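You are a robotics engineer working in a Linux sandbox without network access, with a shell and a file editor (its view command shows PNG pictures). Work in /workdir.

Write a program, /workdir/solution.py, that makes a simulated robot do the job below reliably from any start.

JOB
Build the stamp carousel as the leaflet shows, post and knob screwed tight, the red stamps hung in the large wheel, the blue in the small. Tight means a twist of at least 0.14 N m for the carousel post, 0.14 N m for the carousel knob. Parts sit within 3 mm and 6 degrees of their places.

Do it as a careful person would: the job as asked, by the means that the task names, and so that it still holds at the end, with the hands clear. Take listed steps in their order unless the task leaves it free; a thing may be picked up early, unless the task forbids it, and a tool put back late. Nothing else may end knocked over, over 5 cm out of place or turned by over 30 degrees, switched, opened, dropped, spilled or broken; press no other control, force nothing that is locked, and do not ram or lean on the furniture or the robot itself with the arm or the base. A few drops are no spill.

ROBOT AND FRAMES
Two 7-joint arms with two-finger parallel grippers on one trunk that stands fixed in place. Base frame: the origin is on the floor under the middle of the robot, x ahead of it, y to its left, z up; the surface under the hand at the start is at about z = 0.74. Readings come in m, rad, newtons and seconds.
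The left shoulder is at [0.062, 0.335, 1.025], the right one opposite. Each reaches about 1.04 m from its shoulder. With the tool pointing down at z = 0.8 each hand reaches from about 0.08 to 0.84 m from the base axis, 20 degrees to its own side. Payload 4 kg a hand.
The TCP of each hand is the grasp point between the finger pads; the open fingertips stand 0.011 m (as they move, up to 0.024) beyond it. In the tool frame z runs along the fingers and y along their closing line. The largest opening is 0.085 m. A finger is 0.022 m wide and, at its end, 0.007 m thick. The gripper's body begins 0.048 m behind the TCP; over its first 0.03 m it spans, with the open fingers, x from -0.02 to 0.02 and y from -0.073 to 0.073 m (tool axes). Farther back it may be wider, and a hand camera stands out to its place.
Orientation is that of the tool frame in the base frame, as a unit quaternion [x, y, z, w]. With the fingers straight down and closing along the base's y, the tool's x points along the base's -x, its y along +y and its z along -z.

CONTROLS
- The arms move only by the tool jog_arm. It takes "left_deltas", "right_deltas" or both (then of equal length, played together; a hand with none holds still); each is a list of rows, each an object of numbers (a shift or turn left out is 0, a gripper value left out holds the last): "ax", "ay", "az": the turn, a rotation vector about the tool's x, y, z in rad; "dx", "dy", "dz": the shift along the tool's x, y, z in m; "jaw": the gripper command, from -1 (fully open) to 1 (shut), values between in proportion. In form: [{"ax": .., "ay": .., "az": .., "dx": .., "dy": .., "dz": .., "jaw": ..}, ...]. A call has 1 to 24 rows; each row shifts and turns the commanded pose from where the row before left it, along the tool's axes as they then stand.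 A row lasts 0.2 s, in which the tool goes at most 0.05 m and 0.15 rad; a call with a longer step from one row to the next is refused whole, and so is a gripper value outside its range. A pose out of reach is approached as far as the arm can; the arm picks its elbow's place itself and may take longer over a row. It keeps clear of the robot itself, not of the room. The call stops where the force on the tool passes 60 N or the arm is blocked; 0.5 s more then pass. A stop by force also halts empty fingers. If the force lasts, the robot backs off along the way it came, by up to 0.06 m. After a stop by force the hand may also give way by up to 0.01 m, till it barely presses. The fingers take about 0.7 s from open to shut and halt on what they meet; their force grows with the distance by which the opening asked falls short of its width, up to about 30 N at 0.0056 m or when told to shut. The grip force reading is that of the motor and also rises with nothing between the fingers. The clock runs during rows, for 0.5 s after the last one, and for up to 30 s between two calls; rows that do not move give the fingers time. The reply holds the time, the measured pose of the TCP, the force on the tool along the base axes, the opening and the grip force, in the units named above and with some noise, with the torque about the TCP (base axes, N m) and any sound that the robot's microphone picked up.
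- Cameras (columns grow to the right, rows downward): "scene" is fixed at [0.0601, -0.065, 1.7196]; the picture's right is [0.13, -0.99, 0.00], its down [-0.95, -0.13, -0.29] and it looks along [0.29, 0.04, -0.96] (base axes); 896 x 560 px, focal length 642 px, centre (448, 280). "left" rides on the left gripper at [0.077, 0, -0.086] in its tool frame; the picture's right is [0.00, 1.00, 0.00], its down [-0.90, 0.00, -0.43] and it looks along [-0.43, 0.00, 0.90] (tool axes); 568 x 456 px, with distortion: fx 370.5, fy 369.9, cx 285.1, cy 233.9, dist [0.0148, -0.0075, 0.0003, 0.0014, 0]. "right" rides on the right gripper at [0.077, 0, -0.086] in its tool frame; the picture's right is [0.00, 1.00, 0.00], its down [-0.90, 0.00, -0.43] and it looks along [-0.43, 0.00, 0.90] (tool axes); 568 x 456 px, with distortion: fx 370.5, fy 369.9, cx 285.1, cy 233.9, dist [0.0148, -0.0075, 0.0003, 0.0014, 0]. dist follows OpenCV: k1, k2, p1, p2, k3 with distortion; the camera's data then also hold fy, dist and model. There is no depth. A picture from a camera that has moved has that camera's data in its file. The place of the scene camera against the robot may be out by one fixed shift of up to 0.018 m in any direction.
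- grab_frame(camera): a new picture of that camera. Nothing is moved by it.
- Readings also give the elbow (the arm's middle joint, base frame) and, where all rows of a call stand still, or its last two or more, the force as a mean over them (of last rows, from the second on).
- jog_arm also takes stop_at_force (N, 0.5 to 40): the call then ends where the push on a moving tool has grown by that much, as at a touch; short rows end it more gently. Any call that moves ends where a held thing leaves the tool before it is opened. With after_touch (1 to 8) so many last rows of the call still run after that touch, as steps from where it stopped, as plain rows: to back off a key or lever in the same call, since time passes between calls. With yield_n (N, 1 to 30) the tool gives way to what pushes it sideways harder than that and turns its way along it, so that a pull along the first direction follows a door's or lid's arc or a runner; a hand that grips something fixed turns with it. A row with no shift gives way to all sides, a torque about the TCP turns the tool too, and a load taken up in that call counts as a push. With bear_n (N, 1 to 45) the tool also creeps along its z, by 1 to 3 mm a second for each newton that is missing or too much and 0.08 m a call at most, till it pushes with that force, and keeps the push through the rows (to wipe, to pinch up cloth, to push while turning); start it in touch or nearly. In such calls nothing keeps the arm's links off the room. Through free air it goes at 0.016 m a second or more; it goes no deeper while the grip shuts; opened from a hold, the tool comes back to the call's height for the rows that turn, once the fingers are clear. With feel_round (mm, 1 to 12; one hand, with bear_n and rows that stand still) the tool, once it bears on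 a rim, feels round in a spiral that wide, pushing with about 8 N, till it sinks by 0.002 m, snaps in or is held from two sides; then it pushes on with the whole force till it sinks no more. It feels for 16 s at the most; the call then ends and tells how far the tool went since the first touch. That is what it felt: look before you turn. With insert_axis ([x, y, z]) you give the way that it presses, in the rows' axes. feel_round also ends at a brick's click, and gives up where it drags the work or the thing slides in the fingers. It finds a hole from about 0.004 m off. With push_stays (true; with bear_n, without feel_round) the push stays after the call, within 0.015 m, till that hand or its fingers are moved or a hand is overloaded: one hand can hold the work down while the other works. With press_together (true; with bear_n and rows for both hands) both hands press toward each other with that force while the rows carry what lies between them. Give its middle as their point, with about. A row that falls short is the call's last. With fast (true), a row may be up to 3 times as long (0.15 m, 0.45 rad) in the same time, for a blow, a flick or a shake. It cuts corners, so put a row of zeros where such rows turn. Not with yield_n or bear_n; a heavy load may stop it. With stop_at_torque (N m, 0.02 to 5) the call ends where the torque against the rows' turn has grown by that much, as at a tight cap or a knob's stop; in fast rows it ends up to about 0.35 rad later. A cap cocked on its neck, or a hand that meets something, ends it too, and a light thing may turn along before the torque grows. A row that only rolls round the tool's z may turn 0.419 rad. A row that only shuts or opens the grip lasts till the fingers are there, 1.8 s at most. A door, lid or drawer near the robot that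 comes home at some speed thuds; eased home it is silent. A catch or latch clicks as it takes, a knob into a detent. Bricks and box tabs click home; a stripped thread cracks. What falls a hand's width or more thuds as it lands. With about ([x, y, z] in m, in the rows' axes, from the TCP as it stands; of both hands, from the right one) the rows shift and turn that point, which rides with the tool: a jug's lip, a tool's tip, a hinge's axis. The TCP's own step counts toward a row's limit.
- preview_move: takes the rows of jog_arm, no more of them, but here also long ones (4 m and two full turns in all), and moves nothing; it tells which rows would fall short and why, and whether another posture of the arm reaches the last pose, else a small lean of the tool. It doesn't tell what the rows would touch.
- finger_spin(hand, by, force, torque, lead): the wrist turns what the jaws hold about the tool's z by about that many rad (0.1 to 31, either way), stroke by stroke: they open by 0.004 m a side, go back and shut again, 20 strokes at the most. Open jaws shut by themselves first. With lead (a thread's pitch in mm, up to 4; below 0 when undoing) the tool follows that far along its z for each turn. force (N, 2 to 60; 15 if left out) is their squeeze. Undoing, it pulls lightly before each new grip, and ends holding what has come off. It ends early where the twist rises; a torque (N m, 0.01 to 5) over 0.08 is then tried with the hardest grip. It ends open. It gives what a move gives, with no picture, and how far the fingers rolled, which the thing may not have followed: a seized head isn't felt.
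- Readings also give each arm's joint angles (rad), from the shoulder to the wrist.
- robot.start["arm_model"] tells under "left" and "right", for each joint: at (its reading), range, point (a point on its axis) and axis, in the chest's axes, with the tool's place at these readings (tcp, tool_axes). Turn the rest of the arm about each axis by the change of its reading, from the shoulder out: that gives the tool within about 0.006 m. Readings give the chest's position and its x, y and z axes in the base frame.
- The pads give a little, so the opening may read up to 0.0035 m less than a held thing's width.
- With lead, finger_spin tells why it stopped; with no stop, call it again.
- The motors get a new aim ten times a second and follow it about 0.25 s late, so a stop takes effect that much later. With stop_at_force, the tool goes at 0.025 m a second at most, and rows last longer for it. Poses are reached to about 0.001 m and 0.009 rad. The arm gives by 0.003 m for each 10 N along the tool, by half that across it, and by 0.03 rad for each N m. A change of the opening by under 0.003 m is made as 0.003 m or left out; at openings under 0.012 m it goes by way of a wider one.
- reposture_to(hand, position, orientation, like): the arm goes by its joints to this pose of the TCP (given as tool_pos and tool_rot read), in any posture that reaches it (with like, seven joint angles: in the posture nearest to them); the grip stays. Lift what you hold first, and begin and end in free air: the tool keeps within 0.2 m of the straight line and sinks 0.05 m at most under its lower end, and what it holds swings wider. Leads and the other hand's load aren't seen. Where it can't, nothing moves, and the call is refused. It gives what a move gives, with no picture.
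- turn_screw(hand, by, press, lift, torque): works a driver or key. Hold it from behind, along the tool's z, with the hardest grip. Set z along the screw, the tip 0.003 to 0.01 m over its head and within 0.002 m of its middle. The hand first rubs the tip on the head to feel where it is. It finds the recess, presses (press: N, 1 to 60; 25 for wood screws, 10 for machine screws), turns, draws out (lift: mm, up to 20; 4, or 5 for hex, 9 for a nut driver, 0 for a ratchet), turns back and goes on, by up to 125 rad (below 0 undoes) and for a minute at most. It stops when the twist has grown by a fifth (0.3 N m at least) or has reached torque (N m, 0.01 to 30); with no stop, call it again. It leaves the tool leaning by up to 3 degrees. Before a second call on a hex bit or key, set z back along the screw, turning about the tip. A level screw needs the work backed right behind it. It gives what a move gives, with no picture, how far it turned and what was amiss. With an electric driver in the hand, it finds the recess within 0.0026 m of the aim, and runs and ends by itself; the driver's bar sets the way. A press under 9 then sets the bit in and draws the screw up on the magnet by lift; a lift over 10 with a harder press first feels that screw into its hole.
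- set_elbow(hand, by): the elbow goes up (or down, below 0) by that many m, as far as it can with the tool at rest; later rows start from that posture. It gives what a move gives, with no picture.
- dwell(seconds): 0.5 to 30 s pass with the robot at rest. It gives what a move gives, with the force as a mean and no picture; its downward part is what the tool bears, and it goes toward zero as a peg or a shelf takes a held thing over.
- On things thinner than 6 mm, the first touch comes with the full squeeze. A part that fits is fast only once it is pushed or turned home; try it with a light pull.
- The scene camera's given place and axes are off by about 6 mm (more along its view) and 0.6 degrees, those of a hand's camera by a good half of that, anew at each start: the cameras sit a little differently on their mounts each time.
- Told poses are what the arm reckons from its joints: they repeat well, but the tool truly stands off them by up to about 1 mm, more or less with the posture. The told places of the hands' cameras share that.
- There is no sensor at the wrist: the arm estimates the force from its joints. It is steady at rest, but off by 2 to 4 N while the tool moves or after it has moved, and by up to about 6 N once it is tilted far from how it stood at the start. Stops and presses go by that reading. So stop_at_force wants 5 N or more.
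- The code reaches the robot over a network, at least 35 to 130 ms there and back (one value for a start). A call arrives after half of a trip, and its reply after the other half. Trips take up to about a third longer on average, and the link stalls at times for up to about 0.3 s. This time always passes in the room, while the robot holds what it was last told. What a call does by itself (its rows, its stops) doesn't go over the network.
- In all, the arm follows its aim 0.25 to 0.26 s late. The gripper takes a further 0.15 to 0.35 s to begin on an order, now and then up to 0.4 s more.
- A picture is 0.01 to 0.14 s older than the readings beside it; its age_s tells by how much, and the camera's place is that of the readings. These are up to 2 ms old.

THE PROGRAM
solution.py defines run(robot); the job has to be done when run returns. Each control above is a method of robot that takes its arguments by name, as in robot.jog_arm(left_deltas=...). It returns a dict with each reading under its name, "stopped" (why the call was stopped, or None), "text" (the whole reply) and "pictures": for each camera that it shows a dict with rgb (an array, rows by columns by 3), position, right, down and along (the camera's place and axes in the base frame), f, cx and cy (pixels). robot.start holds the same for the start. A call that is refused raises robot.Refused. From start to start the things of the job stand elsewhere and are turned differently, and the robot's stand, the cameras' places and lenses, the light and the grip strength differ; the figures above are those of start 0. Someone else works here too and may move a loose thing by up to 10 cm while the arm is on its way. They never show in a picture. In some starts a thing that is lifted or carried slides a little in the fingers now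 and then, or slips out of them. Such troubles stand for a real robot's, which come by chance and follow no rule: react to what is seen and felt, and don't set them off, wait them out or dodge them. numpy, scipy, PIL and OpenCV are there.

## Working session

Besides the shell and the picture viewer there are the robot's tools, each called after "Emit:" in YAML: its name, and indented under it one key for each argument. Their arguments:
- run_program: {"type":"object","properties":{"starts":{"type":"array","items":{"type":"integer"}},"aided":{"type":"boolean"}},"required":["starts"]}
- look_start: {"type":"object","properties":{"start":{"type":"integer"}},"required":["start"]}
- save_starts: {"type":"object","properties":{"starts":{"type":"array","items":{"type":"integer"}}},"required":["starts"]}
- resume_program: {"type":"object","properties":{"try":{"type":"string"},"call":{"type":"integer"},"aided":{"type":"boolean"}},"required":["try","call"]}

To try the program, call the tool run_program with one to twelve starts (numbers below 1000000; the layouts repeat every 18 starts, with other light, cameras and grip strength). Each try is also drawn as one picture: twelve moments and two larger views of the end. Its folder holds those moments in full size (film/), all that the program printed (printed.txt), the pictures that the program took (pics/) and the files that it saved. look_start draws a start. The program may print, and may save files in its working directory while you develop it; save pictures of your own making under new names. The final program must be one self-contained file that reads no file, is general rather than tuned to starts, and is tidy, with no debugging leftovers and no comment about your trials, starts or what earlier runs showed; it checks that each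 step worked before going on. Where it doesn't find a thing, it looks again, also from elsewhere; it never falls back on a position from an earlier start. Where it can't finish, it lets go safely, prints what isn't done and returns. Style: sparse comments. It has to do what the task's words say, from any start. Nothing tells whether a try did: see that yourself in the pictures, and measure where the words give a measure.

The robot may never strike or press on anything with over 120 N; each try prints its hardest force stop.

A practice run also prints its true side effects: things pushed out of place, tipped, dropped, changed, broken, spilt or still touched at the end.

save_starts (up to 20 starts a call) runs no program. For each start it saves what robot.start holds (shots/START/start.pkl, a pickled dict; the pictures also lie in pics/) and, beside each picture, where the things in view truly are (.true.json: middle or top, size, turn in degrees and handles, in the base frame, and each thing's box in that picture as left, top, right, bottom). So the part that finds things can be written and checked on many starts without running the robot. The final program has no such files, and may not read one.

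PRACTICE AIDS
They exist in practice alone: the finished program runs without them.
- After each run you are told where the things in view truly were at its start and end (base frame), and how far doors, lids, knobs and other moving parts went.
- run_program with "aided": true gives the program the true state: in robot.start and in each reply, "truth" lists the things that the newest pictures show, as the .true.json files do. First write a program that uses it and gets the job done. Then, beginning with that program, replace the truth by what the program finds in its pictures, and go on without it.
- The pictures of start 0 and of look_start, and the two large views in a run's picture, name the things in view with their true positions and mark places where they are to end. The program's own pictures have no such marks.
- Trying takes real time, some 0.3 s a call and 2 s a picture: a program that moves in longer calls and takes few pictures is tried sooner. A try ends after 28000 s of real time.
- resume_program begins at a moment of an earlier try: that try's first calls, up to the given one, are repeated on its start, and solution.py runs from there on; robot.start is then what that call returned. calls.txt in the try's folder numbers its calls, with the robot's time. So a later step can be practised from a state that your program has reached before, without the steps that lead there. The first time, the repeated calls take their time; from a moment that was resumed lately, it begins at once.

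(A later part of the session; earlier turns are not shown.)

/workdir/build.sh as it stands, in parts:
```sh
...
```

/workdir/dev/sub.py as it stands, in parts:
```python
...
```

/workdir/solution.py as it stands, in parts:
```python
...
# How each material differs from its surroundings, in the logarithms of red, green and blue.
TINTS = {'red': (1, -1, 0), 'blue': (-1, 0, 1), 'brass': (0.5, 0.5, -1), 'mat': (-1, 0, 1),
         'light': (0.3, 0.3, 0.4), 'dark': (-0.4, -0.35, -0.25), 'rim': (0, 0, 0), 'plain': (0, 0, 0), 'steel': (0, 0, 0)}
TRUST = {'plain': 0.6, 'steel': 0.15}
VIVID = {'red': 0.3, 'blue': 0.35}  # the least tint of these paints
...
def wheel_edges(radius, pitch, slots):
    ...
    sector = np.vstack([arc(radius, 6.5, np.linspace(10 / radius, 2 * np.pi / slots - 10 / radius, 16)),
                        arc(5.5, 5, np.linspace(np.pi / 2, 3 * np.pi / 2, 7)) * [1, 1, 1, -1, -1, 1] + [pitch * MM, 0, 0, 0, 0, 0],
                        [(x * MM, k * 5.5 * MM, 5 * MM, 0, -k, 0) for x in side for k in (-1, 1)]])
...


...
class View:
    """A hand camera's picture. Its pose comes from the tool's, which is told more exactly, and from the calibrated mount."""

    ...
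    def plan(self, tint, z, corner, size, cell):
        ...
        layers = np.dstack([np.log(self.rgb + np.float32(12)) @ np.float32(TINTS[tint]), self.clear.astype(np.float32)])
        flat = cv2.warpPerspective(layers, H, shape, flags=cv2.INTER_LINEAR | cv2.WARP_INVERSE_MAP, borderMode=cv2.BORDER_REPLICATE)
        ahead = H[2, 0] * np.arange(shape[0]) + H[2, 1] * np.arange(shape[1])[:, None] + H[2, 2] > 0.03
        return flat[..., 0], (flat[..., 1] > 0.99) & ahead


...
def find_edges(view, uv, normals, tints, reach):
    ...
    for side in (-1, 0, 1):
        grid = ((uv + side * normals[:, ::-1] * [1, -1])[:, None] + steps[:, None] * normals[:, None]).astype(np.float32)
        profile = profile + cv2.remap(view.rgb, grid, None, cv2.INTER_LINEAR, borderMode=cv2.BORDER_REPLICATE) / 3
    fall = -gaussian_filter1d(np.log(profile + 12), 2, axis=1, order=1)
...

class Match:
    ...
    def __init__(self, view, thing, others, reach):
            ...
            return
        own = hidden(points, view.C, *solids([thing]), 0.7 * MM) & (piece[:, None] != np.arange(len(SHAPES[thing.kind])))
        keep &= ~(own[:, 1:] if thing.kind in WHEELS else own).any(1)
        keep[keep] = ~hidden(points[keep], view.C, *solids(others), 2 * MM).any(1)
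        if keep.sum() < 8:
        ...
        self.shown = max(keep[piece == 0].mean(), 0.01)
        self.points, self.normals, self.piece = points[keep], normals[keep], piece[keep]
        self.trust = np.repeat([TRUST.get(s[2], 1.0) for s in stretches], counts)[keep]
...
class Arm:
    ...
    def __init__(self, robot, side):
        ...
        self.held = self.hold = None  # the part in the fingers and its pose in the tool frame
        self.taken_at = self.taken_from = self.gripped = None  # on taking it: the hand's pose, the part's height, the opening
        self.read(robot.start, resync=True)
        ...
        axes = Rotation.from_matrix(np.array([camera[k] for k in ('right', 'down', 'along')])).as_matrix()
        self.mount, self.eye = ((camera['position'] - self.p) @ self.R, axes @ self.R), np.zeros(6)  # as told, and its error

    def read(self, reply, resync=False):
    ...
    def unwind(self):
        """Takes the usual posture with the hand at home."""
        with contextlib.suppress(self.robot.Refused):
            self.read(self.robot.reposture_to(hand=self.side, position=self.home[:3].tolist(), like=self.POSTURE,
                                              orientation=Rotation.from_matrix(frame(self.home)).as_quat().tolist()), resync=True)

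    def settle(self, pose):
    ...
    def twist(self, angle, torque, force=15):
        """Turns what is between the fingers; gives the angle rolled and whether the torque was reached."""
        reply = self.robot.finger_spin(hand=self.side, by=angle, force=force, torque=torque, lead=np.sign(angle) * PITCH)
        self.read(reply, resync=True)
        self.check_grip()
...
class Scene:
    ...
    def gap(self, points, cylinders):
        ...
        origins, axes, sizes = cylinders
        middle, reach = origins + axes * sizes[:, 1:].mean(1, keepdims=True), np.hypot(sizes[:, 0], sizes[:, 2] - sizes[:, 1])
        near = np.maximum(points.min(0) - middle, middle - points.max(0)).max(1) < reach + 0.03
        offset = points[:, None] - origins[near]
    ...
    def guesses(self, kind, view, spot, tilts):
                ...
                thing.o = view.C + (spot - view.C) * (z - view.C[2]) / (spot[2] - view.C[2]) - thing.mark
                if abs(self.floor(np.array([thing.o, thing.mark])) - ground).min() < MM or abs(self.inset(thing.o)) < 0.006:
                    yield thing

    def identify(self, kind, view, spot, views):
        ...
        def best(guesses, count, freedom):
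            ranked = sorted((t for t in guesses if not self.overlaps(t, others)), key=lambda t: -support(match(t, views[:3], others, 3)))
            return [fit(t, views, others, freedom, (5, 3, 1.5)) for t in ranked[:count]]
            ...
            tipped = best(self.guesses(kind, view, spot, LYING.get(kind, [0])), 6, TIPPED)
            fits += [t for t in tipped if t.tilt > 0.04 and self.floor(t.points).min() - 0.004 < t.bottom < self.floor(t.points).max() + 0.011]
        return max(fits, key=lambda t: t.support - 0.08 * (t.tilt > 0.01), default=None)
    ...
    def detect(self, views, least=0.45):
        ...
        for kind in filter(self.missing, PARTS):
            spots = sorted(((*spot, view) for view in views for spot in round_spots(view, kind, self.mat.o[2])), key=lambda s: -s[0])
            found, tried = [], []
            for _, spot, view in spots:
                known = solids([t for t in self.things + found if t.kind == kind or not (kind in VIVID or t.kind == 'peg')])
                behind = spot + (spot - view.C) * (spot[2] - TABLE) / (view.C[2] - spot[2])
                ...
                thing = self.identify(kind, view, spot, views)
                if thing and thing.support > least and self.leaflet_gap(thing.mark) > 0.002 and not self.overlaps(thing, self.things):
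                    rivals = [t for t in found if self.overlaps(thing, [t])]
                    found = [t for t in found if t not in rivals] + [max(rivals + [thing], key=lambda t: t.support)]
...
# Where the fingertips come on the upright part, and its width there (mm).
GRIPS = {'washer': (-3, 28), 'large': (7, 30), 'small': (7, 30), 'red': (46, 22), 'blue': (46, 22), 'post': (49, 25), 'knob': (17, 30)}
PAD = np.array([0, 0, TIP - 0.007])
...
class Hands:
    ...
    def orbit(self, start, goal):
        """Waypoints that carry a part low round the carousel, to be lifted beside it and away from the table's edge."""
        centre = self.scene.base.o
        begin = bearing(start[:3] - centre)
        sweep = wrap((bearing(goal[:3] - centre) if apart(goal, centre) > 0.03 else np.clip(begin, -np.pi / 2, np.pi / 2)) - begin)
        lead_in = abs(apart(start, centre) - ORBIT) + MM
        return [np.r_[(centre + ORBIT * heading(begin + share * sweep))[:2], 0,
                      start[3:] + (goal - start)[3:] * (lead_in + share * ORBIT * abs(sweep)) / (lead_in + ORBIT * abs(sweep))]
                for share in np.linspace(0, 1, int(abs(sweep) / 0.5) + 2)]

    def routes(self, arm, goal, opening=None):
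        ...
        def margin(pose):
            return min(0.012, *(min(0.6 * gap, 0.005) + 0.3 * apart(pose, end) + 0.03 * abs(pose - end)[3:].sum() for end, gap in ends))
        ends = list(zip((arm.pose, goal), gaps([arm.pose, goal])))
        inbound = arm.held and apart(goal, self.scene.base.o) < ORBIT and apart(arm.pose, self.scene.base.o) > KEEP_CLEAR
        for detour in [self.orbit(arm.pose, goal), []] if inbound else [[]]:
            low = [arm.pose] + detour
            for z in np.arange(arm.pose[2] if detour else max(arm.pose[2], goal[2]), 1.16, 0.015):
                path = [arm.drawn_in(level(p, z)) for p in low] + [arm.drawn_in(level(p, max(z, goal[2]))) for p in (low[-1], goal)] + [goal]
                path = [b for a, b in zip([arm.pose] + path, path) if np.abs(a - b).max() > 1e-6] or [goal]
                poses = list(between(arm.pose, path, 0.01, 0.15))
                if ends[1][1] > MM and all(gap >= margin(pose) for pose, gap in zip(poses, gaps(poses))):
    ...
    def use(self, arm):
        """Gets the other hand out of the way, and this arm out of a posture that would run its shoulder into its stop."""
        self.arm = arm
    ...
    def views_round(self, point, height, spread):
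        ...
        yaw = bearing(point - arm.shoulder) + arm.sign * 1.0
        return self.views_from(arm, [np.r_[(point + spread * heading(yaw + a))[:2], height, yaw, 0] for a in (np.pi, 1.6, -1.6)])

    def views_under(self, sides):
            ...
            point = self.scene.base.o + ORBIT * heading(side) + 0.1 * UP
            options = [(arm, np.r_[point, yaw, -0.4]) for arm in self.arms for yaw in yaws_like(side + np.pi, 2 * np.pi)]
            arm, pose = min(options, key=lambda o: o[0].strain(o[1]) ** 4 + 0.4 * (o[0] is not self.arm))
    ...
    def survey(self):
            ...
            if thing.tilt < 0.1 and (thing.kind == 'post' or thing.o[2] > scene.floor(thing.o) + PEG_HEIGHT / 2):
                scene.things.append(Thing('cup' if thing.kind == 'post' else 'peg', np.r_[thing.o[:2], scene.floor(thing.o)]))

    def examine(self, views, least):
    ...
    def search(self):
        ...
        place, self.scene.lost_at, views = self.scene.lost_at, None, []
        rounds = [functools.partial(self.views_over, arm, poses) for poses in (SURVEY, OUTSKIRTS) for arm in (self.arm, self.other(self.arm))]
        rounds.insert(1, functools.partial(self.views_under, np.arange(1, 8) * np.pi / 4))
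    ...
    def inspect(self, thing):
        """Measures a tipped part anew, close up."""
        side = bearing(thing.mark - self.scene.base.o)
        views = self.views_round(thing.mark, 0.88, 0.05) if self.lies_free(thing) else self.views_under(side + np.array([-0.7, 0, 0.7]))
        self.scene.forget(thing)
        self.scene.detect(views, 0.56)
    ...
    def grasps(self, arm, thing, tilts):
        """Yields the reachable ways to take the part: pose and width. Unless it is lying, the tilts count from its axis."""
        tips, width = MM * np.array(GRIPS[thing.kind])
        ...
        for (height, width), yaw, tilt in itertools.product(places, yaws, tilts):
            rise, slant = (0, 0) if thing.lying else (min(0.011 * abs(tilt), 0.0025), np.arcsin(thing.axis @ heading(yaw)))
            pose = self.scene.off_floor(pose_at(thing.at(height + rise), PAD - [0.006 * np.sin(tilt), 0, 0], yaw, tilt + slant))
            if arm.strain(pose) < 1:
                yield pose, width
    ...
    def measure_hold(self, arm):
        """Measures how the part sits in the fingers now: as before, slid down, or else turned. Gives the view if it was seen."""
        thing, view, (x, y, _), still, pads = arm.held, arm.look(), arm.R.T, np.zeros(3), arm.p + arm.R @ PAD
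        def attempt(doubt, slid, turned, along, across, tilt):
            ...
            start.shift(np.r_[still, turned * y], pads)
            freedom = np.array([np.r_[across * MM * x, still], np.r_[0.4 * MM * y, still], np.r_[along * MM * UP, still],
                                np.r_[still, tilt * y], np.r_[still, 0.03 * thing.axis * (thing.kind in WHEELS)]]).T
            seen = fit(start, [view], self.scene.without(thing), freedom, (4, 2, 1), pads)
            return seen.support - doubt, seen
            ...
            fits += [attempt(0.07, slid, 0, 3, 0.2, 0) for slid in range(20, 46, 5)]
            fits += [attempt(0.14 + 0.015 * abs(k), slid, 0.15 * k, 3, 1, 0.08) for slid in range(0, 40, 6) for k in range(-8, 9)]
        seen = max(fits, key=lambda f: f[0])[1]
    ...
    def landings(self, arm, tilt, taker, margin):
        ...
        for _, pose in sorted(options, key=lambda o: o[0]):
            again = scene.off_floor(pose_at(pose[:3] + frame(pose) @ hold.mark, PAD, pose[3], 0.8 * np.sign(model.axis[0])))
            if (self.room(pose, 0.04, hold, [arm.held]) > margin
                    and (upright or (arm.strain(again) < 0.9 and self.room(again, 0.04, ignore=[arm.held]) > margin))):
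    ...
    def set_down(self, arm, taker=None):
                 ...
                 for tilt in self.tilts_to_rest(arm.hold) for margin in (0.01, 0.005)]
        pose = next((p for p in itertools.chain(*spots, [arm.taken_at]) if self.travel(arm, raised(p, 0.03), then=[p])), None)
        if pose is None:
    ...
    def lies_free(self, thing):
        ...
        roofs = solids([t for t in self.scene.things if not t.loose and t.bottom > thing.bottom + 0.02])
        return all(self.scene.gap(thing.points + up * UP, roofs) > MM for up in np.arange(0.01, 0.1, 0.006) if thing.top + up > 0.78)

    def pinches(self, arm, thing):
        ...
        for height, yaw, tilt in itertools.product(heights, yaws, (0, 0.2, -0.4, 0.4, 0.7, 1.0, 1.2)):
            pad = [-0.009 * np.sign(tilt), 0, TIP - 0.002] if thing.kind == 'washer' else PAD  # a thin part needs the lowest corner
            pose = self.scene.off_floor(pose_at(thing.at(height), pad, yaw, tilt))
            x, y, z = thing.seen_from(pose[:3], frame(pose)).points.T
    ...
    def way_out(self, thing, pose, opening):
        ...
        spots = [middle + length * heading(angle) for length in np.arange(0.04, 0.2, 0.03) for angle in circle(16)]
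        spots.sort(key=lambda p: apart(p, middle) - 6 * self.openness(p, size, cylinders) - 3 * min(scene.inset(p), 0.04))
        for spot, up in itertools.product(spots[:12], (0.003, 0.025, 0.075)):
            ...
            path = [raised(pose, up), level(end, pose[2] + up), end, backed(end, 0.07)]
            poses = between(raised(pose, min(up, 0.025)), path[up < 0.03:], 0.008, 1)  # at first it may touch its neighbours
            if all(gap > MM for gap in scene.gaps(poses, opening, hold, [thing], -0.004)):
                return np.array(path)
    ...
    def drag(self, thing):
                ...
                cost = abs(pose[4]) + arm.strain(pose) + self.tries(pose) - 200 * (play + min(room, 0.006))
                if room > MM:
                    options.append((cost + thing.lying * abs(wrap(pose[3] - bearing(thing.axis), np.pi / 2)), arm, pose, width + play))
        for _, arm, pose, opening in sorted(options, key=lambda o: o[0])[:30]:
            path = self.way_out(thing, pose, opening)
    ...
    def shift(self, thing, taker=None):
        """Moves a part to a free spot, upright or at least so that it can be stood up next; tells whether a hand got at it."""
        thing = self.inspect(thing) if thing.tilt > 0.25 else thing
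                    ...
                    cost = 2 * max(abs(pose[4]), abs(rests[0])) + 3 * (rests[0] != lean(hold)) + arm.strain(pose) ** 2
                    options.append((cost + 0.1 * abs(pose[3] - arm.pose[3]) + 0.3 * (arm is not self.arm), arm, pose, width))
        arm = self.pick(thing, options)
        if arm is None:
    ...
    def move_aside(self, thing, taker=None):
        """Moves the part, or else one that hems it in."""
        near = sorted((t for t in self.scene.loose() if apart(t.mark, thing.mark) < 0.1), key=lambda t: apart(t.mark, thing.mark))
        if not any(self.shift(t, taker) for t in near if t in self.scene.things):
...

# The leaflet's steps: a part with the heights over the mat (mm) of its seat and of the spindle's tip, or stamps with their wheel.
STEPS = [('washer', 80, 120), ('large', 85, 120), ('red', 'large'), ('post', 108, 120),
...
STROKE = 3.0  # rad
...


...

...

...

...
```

```bash
cd /workdir && cp solution.py /tmp/before.py && python - <<'E'
exec(open('dev/sub.py').read())
def br(f, head, tail, indent):
    sub(f, head + ' ' + tail, head + '\n' + ' ' * indent + tail)
sub(1,"""'mat': (-1, 0, 1),
         'light': (0.3, 0.3, 0.4), 'dark': (-0.4, -0.35, -0.25), 'rim': (0, 0, 0), 'plain'""","""'mat': (-1, 0, 1),
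         'light': (0.3, 0.3, 0.4), 'dark': (-0.4, -0.35, -0.25),
         'rim': (0, 0, 0), 'plain'""")
br(1,"* [1, 1, 1, -1, -1, 1]","+ [pitch * MM, 0, 0, 0, 0, 0],",24)
sub(2,"Its pose comes from the tool's, which is told more exactly, and from the calibrated mount.","Its pose comes from the tool's and from the calibrated mount.")
br(2,"flags=cv2.INTER_LINEAR | cv2.WARP_INVERSE_MAP,","borderMode=cv2.BORDER_REPLICATE)\n        ahead",35)
sub(2,"""        grid = ((uv + side * normals[:, ::-1] * [1, -1])[:, None] + steps[:, None] * normals[:, None]).astype(np.float32)
""","""        middle = uv + side * normals[:, ::-1] * [1, -1]
        grid = (middle[:, None] + steps[:, None] * normals[:, None]).astype(np.float32)
""")
sub(2,"""        own = hidden(points, view.C, *solids([thing]), 0.7 * MM) & (piece[:, None] != np.arange(len(SHAPES[thing.kind])))
""","""        own = hidden(points, view.C, *solids([thing]), 0.7 * MM)
        own &= piece[:, None] != np.arange(len(SHAPES[thing.kind]))
""")
sub(2,"self.points, self.normals, self.piece = points[keep], normals[keep], piece[keep]","self.points, self.normals = points[keep], normals[keep]")
sub(3,"# on taking it: the hand's pose, the part's height, the opening","# on taking it: hand's pose, part's height, opening")
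sub(3,"""        self.mount, self.eye = ((camera['position'] - self.p) @ self.R, axes @ self.R), np.zeros(6)  # as told, and its error
""","""        self.mount = (camera['position'] - self.p) @ self.R, axes @ self.R  # of the camera, as told
        self.eye = np.zeros(6)  # the error of that
""")
sub(3,"""        with contextlib.suppress(self.robot.Refused):
            self.read(self.robot.reposture_to(hand=self.side, position=self.home[:3].tolist(), like=self.POSTURE,
                                              orientation=Rotation.from_matrix(frame(self.home)).as_quat().tolist()), resync=True)
""","""        position, orientation = self.home[:3].tolist(), Rotation.from_matrix(frame(self.home)).as_quat().tolist()
        with contextlib.suppress(self.robot.Refused):
            reply = self.robot.reposture_to(hand=self.side, position=position, orientation=orientation,
                                            like=self.POSTURE)
            self.read(reply, resync=True)
""")
sub(3,"""        reply = self.robot.finger_spin(hand=self.side, by=angle, force=force, torque=torque, lead=np.sign(angle) * PITCH)
""","""        lead = PITCH if angle > 0 else -PITCH
        reply = self.robot.finger_spin(hand=self.side, by=angle, force=force, torque=torque, lead=lead)
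""")
sub(4,"""        middle, reach = origins + axes * sizes[:, 1:].mean(1, keepdims=True), np.hypot(sizes[:, 0], sizes[:, 2] - sizes[:, 1])
""","""        middle = origins + axes * sizes[:, 1:].mean(1, keepdims=True)
        reach = np.hypot(sizes[:, 0], sizes[:, 2] - sizes[:, 1])
""")
sub(4,"""                if abs(self.floor(np.array([thing.o, thing.mark])) - ground).min() < MM or abs(self.inset(thing.o)) < 0.006:
""","""                floors = self.floor(np.array([thing.o, thing.mark]))
                if abs(floors - ground).min() < MM or abs(self.inset(thing.o)) < 0.006:
""")
br(4,"if not self.overlaps(t, others)),","key=lambda t: -support(match(t, views[:3], others, 3)))",28)
br(4,"fits += [t for t in tipped if t.tilt > 0.04","and self.floor(t.points).min() - 0.004",21)
br(4,"for spot in round_spots(view, kind, self.mat.o[2])),","key=lambda s: -s[0])",27)
br(4,"known = solids([t for t in self.things + found","if t.kind == kind or not",32)
sub(4,"""                if thing and thing.support > least and self.leaflet_gap(thing.mark) > 0.002 and not self.overlaps(thing, self.things):
""","""                if (thing and thing.support > least and self.leaflet_gap(thing.mark) > 0.002
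                        and not self.overlaps(thing, self.things)):
""")
br(5,"'red': (46, 22), 'blue': (46, 22),","'post': (49, 25)",9)
sub(5,"""        sweep = wrap((bearing(goal[:3] - centre) if apart(goal, centre) > 0.03 else np.clip(begin, -np.pi / 2, np.pi / 2)) - begin)
        lead_in = abs(apart(start, centre) - ORBIT) + MM
        return [np.r_[(centre + ORBIT * heading(begin + share * sweep))[:2], 0,
                      start[3:] + (goal - start)[3:] * (lead_in + share * ORBIT * abs(sweep)) / (lead_in + ORBIT * abs(sweep))]
""","""        end = bearing(goal[:3] - centre) if apart(goal, centre) > 0.03 else np.clip(begin, -np.pi / 2, np.pi / 2)
        sweep = wrap(end - begin)
        lead_in, way_round = abs(apart(start, centre) - ORBIT) + MM, ORBIT * abs(sweep)
        return [np.r_[(centre + ORBIT * heading(begin + share * sweep))[:2], 0,
                      start[3:] + (goal - start)[3:] * (lead_in + share * way_round) / (lead_in + way_round)]
""")
br(5,"+ 0.03 * abs(pose - end)[3:].sum()","for end, gap in ends))",32)
sub(5,"""        inbound = arm.held and apart(goal, self.scene.base.o) < ORBIT and apart(arm.pose, self.scene.base.o) > KEEP_CLEAR
""","""        centre = self.scene.base.o
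        inbound = arm.held and apart(goal, centre) < ORBIT and apart(arm.pose, centre) > KEEP_CLEAR
""")
sub(5,"""                path = [arm.drawn_in(level(p, z)) for p in low] + [arm.drawn_in(level(p, max(z, goal[2]))) for p in (low[-1], goal)] + [goal]
""","""                path = [arm.drawn_in(level(p, z)) for p in low]
                path += [arm.drawn_in(level(p, max(z, goal[2]))) for p in (low[-1], goal)] + [goal]
""")
sub(5,"and this arm out of a posture that would run its shoulder into its stop.","and this arm out of a posture that is near its shoulder's stop.")
br(5,"height, yaw, 0]","for a in (np.pi, 1.6, -1.6)])",37)
br(5,"options = [(arm, np.r_[point, yaw, -0.4])","for arm in self.arms for yaw in yaws_like(side",23)
sub(5,"""                scene.things.append(Thing('cup' if thing.kind == 'post' else 'peg', np.r_[thing.o[:2], scene.floor(thing.o)]))
""","""                holder = 'cup' if thing.kind == 'post' else 'peg'
                scene.things.append(Thing(holder, np.r_[thing.o[:2], scene.floor(thing.o)]))
""")
br(5,"rounds = [functools.partial(self.views_over, arm, poses)","for poses in (SURVEY, OUTSKIRTS)",18)
sub(5,"""        side = bearing(thing.mark - self.scene.base.o)
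        views = self.views_round(thing.mark, 0.88, 0.05) if self.lies_free(thing) else self.views_under(side + np.array([-0.7, 0, 0.7]))
""","""        sides = bearing(thing.mark - self.scene.base.o) + np.array([-0.7, 0, 0.7])
        views = self.views_round(thing.mark, 0.88, 0.05) if self.lies_free(thing) else self.views_under(sides)
""")
sub(5,"pose and width. Unless it is lying, the tilts count from its axis.","pose and width. Unless it lies, tilts count from its axis.")
sub(5,"""            rise, slant = (0, 0) if thing.lying else (min(0.011 * abs(tilt), 0.0025), np.arcsin(thing.axis @ heading(yaw)))
            pose = self.scene.off_floor(pose_at(thing.at(height + rise), PAD - [0.006 * np.sin(tilt), 0, 0], yaw, tilt + slant))
""","""            rise = 0 if thing.lying else min(0.011 * abs(tilt), 0.0025)
            slant = 0 if thing.lying else np.arcsin(thing.axis @ heading(yaw))
            pad = PAD - [0.006 * np.sin(tilt), 0, 0]
            pose = self.scene.off_floor(pose_at(thing.at(height + rise), pad, yaw, tilt + slant))
""")
sub(5,"Measures how the part sits in the fingers now: as before, slid down, or else turned. Gives the view if it was seen.","Measures how the part sits in the fingers: as before, slid down or turned. Gives the view if it was seen.")
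sub(5,"""np.r_[0.4 * MM * y, still], np.r_[along * MM * UP, still],
                                np.r_[still, tilt * y], np.r_[still, 0.03""","""np.r_[0.4 * MM * y, still],
                                np.r_[along * MM * UP, still], np.r_[still, tilt * y],
                                np.r_[still, 0.03""")
br(5,"slid, 0.15 * k, 3, 1, 0.08)","for slid in range(0, 40, 6)",21)
sub(5,"""            again = scene.off_floor(pose_at(pose[:3] + frame(pose) @ hold.mark, PAD, pose[3], 0.8 * np.sign(model.axis[0])))
""","""            mark = pose[:3] + frame(pose) @ hold.mark
            again = scene.off_floor(pose_at(mark, PAD, pose[3], 0.8 * np.sign(model.axis[0])))
""")
br(5,"pose = next((p for p in itertools.chain(*spots, [arm.taken_at])","if self.travel(arm, raised(p, 0.03)",21)
br(5,"return all(self.scene.gap(thing.points + up * UP, roofs) > MM","for up in np.arange",19)
sub(5,"""            pad = [-0.009 * np.sign(tilt), 0, TIP - 0.002] if thing.kind == 'washer' else PAD  # a thin part needs the lowest corner
""","""            # A thin part needs the pads' lowest corner.
            pad = [-0.009 * np.sign(tilt), 0, TIP - 0.002] if thing.kind == 'washer' else PAD
""")
br(5,"- 6 * self.openness(p, size, cylinders)","- 3 * min(scene.inset(p), 0.04))",19)
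sub(5,"""            poses = between(raised(pose, min(up, 0.025)), path[up < 0.03:], 0.008, 1)  # at first it may touch its neighbours
""","""            # At first it may touch its neighbours.
            poses = between(raised(pose, min(up, 0.025)), path[up < 0.03:], 0.008, 1)
""")
sub(5,"""                if room > MM:
                    options.append((cost + thing.lying * abs(wrap(pose[3] - bearing(thing.axis), np.pi / 2)), arm, pose, width + play))
""","""                cost += thing.lying * abs(wrap(pose[3] - bearing(thing.axis), np.pi / 2))
                if room > MM:
                    options.append((cost, arm, pose, width + play))
""")
sub(5,"Moves a part to a free spot, upright or at least so that it can be stood up next; tells whether a hand got at it.","Moves a part to a free spot, upright or ready to be stood up; tells whether a hand got at it.")
sub(5,"""                    options.append((cost + 0.1 * abs(pose[3] - arm.pose[3]) + 0.3 * (arm is not self.arm), arm, pose, width))
""","""                    cost += 0.1 * abs(pose[3] - arm.pose[3]) + 0.3 * (arm is not self.arm)
                    options.append((cost, arm, pose, width))
""")
br(5,"if apart(t.mark, thing.mark) < 0.1),","key=lambda t: apart(t.mark, thing.mark))",22)
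sub(6,"# The leaflet's steps: a part with the heights over the mat (mm) of its seat and of the spindle's tip, or stamps with their wheel.","# The leaflet's steps: a part with the heights (mm) of its seat and of the spindle's tip, or stamps with their wheel.")
sub(6,"""SNUG, TIGHT = 0.2, (0.3, 0.24, 0.18)  # N m, with room for the error of the arm's estimate; less only where the fingers slip
""","""# Torques in N m, with room for the error of the arm's estimate; the lesser ones serve only where the fingers slip.
SNUG, TIGHT = 0.2, (0.3, 0.24, 0.18)
""")
sub(6,"Measures the carousel by one of its parts, a wheel's turn also by its stamps; tells whether that part was seen.","Measures the carousel by one of its parts, a wheel's turn also by its stamps; tells whether it was seen.")
br(6,"for s in round_spots(view, thing.kind, thing.o[2])),","key=lambda s: -s[0])",31)
br(6,"nearest_views(views, stamp.mark, 4), scene.without(stamp),","np.outer([0.005, 0.01]",25)
sub(6,"""            fits = [fit(Thing(kind, scene.base.at(z * MM)), nearest_views(views, scene.base.at(z * MM), 4), scene.without(),
                        slack(xy=0.001, z=0.002), (3, 1.5)) for z in range(heights[0], heights[1] + 2, 4)]
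""","""            places = [scene.base.at(z * MM) for z in range(heights[0], heights[1] + 2, 4)]
            fits = [fit(Thing(kind, p), nearest_views(views, p, 4), scene.without(), slack(xy=0.001, z=0.002), (3, 1.5))
                    for p in places]
""")
sub(6,"Sees to one tipped part, while there is most room for that; tells whether none was left that can be got at.","Sees to one tipped part, while there is most room; tells whether none was left that can be got at.")
br(6,"+ np.pi / 2 - thing.yaw,","2 * np.pi / WHEELS[thing.kind][2])",29)
br(6,"way = [pose_at(point + up * UP, hold.o, yaw, lean(hold))","for point, up in",23)
sub(6,"The best ways into a slot for a stamp that is yet to be taken: cost, poses and hold. Leaning, the hand reaches farther.","The best ways into a slot for a stamp that is yet to be taken, also leaning: cost, poses and hold.")
br(6,"return [t for t in self.scene.loose()","if min(self.scene.gaps(poses, 0.032",16)
br(6,"for k, way in ((j, way) for j in sorted(empty, key=lambda j: j != k)","for _, way in self.hanging_poses",23)
br(6,"for cost, way, _ in self.ways_in(arm, wheel, k)),","key=lambda w: w[0])",22)
sub(6,"""        if not self.persist(lambda: not self.clear_ground() and (self.hang if len(step) == 2 else self.mount)(*step), 12):
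""","""        attempt = self.hang if len(step) == 2 else self.mount
        if not self.persist(lambda: not self.clear_ground() and attempt(*step), 12):
""")
E
./build.sh final; awk 'length>120{print NR": "length": "$0}' solution.py
python - <<'E'
import ast,difflib
a,b=(ast.unparse(ast.parse(open(f).read())).splitlines() for f in ('/tmp/before.py','/workdir/solution.py'))
for l in difflib.unified_diff(a,b,n=0,lineterm=''):
    if l[0]!='@' and '"""' not in l: print(l[0],l[1:].strip()[:210])
E
```

```text
1659 solution.py
- --
+ ++
- grid = ((uv + side * normals[:, ::-1] * [1, -1])[:, None] + steps[:, None] * normals[:, None]).astype(np.float32)
+ middle = uv + side * normals[:, ::-1] * [1, -1]
+ grid = (middle[:, None] + steps[:, None] * normals[:, None]).astype(np.float32)
- own = hidden(points, view.C, *solids([thing]), 0.7 * MM) & (piece[:, None] != np.arange(len(SHAPES[thing.kind])))
+ own = hidden(points, view.C, *solids([thing]), 0.7 * MM)
+ own &= piece[:, None] != np.arange(len(SHAPES[thing.kind]))
- self.points, self.normals, self.piece = (points[keep], normals[keep], piece[keep])
+ self.points, self.normals = (points[keep], normals[keep])
- self.mount, self.eye = (((camera['position'] - self.p) @ self.R, axes @ self.R), np.zeros(6))
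+ self.mount = ((camera['position'] - self.p) @ self.R, axes @ self.R)
+ self.eye = np.zeros(6)
+ position, orientation = (self.home[:3].tolist(), Rotation.from_matrix(frame(self.home)).as_quat().tolist())
- self.read(self.robot.reposture_to(hand=self.side, position=self.home[:3].tolist(), like=self.POSTURE, orientation=Rotation.from_matrix(frame(self.home)).as_quat().tolist()), resync=True)
+ reply = self.robot.reposture_to(hand=self.side, position=position, orientation=orientation, like=self.POSTURE)
+ self.read(reply, resync=True)
- reply = self.robot.finger_spin(hand=self.side, by=angle, force=force, torque=torque, lead=np.sign(angle) * PITCH)
+ lead = PITCH if angle > 0 else -PITCH
+ reply = self.robot.finger_spin(hand=self.side, by=angle, force=force, torque=torque, lead=lead)
- middle, reach = (origins + axes * sizes[:, 1:].mean(1, keepdims=True), np.hypot(sizes[:, 0], sizes[:, 2] - sizes[:, 1]))
+ middle = origins + axes * sizes[:, 1:].mean(1, keepdims=True)
+ reach = np.hypot(sizes[:, 0], sizes[:, 2] - sizes[:, 1])
- if abs(self.floor(np.array([thing.o, thing.mark])) - ground).min() < MM or abs(self.inset(thing.o)) < 0.006:
+ floors = self.floor(np.array([thing.o, thing.mark]))
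+ if abs(floors - ground).min() < MM or abs(self.inset(thing.o)) < 0.006:
- sweep = wrap((bearing(goal[:3] - centre) if apart(goal, centre) > 0.03 else np.clip(begin, -np.pi / 2, np.pi / 2)) - begin)
- lead_in = abs(apart(start, centre) - ORBIT) + MM
- return [np.r_[(centre + ORBIT * heading(begin + share * sweep))[:2], 0, start[3:] + (goal - start)[3:] * (lead_in + share * ORBIT * abs(sweep)) / (lead_in + ORBIT * abs(sweep))] for share in np.linspace(0, 1, i
+ end = bearing(goal[:3] - centre) if apart(goal, centre) > 0.03 else np.clip(begin, -np.pi / 2, np.pi / 2)
+ sweep = wrap(end - begin)
+ lead_in, way_round = (abs(apart(start, centre) - ORBIT) + MM, ORBIT * abs(sweep))
+ return [np.r_[(centre + ORBIT * heading(begin + share * sweep))[:2], 0, start[3:] + (goal - start)[3:] * (lead_in + share * way_round) / (lead_in + way_round)] for share in np.linspace(0, 1, int(abs(sweep) / 0.
- inbound = arm.held and apart(goal, self.scene.base.o) < ORBIT and (apart(arm.pose, self.scene.base.o) > KEEP_CLEAR)
+ centre = self.scene.base.o
+ inbound = arm.held and apart(goal, centre) < ORBIT and (apart(arm.pose, centre) > KEEP_CLEAR)
- path = [arm.drawn_in(level(p, z)) for p in low] + [arm.drawn_in(level(p, max(z, goal[2]))) for p in (low[-1], goal)] + [goal]
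+ path = [arm.drawn_in(level(p, z)) for p in low]
+ path += [arm.drawn_in(level(p, max(z, goal[2]))) for p in (low[-1], goal)] + [goal]
- scene.things.append(Thing('cup' if thing.kind == 'post' else 'peg', np.r_[thing.o[:2], scene.floor(thing.o)]))
+ holder = 'cup' if thing.kind == 'post' else 'peg'
+ scene.things.append(Thing(holder, np.r_[thing.o[:2], scene.floor(thing.o)]))
- side = bearing(thing.mark - self.scene.base.o)
- views = self.views_round(thing.mark, 0.88, 0.05) if self.lies_free(thing) else self.views_under(side + np.array([-0.7, 0, 0.7]))
+ sides = bearing(thing.mark - self.scene.base.o) + np.array([-0.7, 0, 0.7])
+ views = self.views_round(thing.mark, 0.88, 0.05) if self.lies_free(thing) else self.views_under(sides)
- rise, slant = (0, 0) if thing.lying else (min(0.011 * abs(tilt), 0.0025), np.arcsin(thing.axis @ heading(yaw)))
- pose = self.scene.off_floor(pose_at(thing.at(height + rise), PAD - [0.006 * np.sin(tilt), 0, 0], yaw, tilt + slant))
+ rise = 0 if thing.lying else min(0.011 * abs(tilt), 0.0025)
+ slant = 0 if thing.lying else np.arcsin(thing.axis @ heading(yaw))
+ pad = PAD - [0.006 * np.sin(tilt), 0, 0]
+ pose = self.scene.off_floor(pose_at(thing.at(height + rise), pad, yaw, tilt + slant))
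- again = scene.off_floor(pose_at(pose[:3] + frame(pose) @ hold.mark, PAD, pose[3], 0.8 * np.sign(model.axis[0])))
+ mark = pose[:3] + frame(pose) @ hold.mark
+ again = scene.off_floor(pose_at(mark, PAD, pose[3], 0.8 * np.sign(model.axis[0])))
+ cost += thing.lying * abs(wrap(pose[3] - bearing(thing.axis), np.pi / 2))
- options.append((cost + thing.lying * abs(wrap(pose[3] - bearing(thing.axis), np.pi / 2)), arm, pose, width + play))
+ options.append((cost, arm, pose, width + play))
- options.append((cost + 0.1 * abs(pose[3] - arm.pose[3]) + 0.3 * (arm is not self.arm), arm, pose, width))
+ cost += 0.1 * abs(pose[3] - arm.pose[3]) + 0.3 * (arm is not self.arm)
+ options.append((cost, arm, pose, width))
- fits = [fit(Thing(kind, scene.base.at(z * MM)), nearest_views(views, scene.base.at(z * MM), 4), scene.without(), slack(xy=0.001, z=0.002), (3, 1.5)) for z in range(heights[0], heights[1] + 2, 4)]
+ places = [scene.base.at(z * MM) for z in range(heights[0], heights[1] + 2, 4)]
+ fits = [fit(Thing(kind, p), nearest_views(views, p, 4), scene.without(), slack(xy=0.001, z=0.002), (3, 1.5)) for p in places]
- if not self.persist(lambda: not self.clear_ground() and (self.hang if len(step) == 2 else self.mount)(*step), 12):
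+ attempt = self.hang if len(step) == 2 else self.mount
+ if not self.persist(lambda: not self.clear_ground() and attempt(*step), 12):
```

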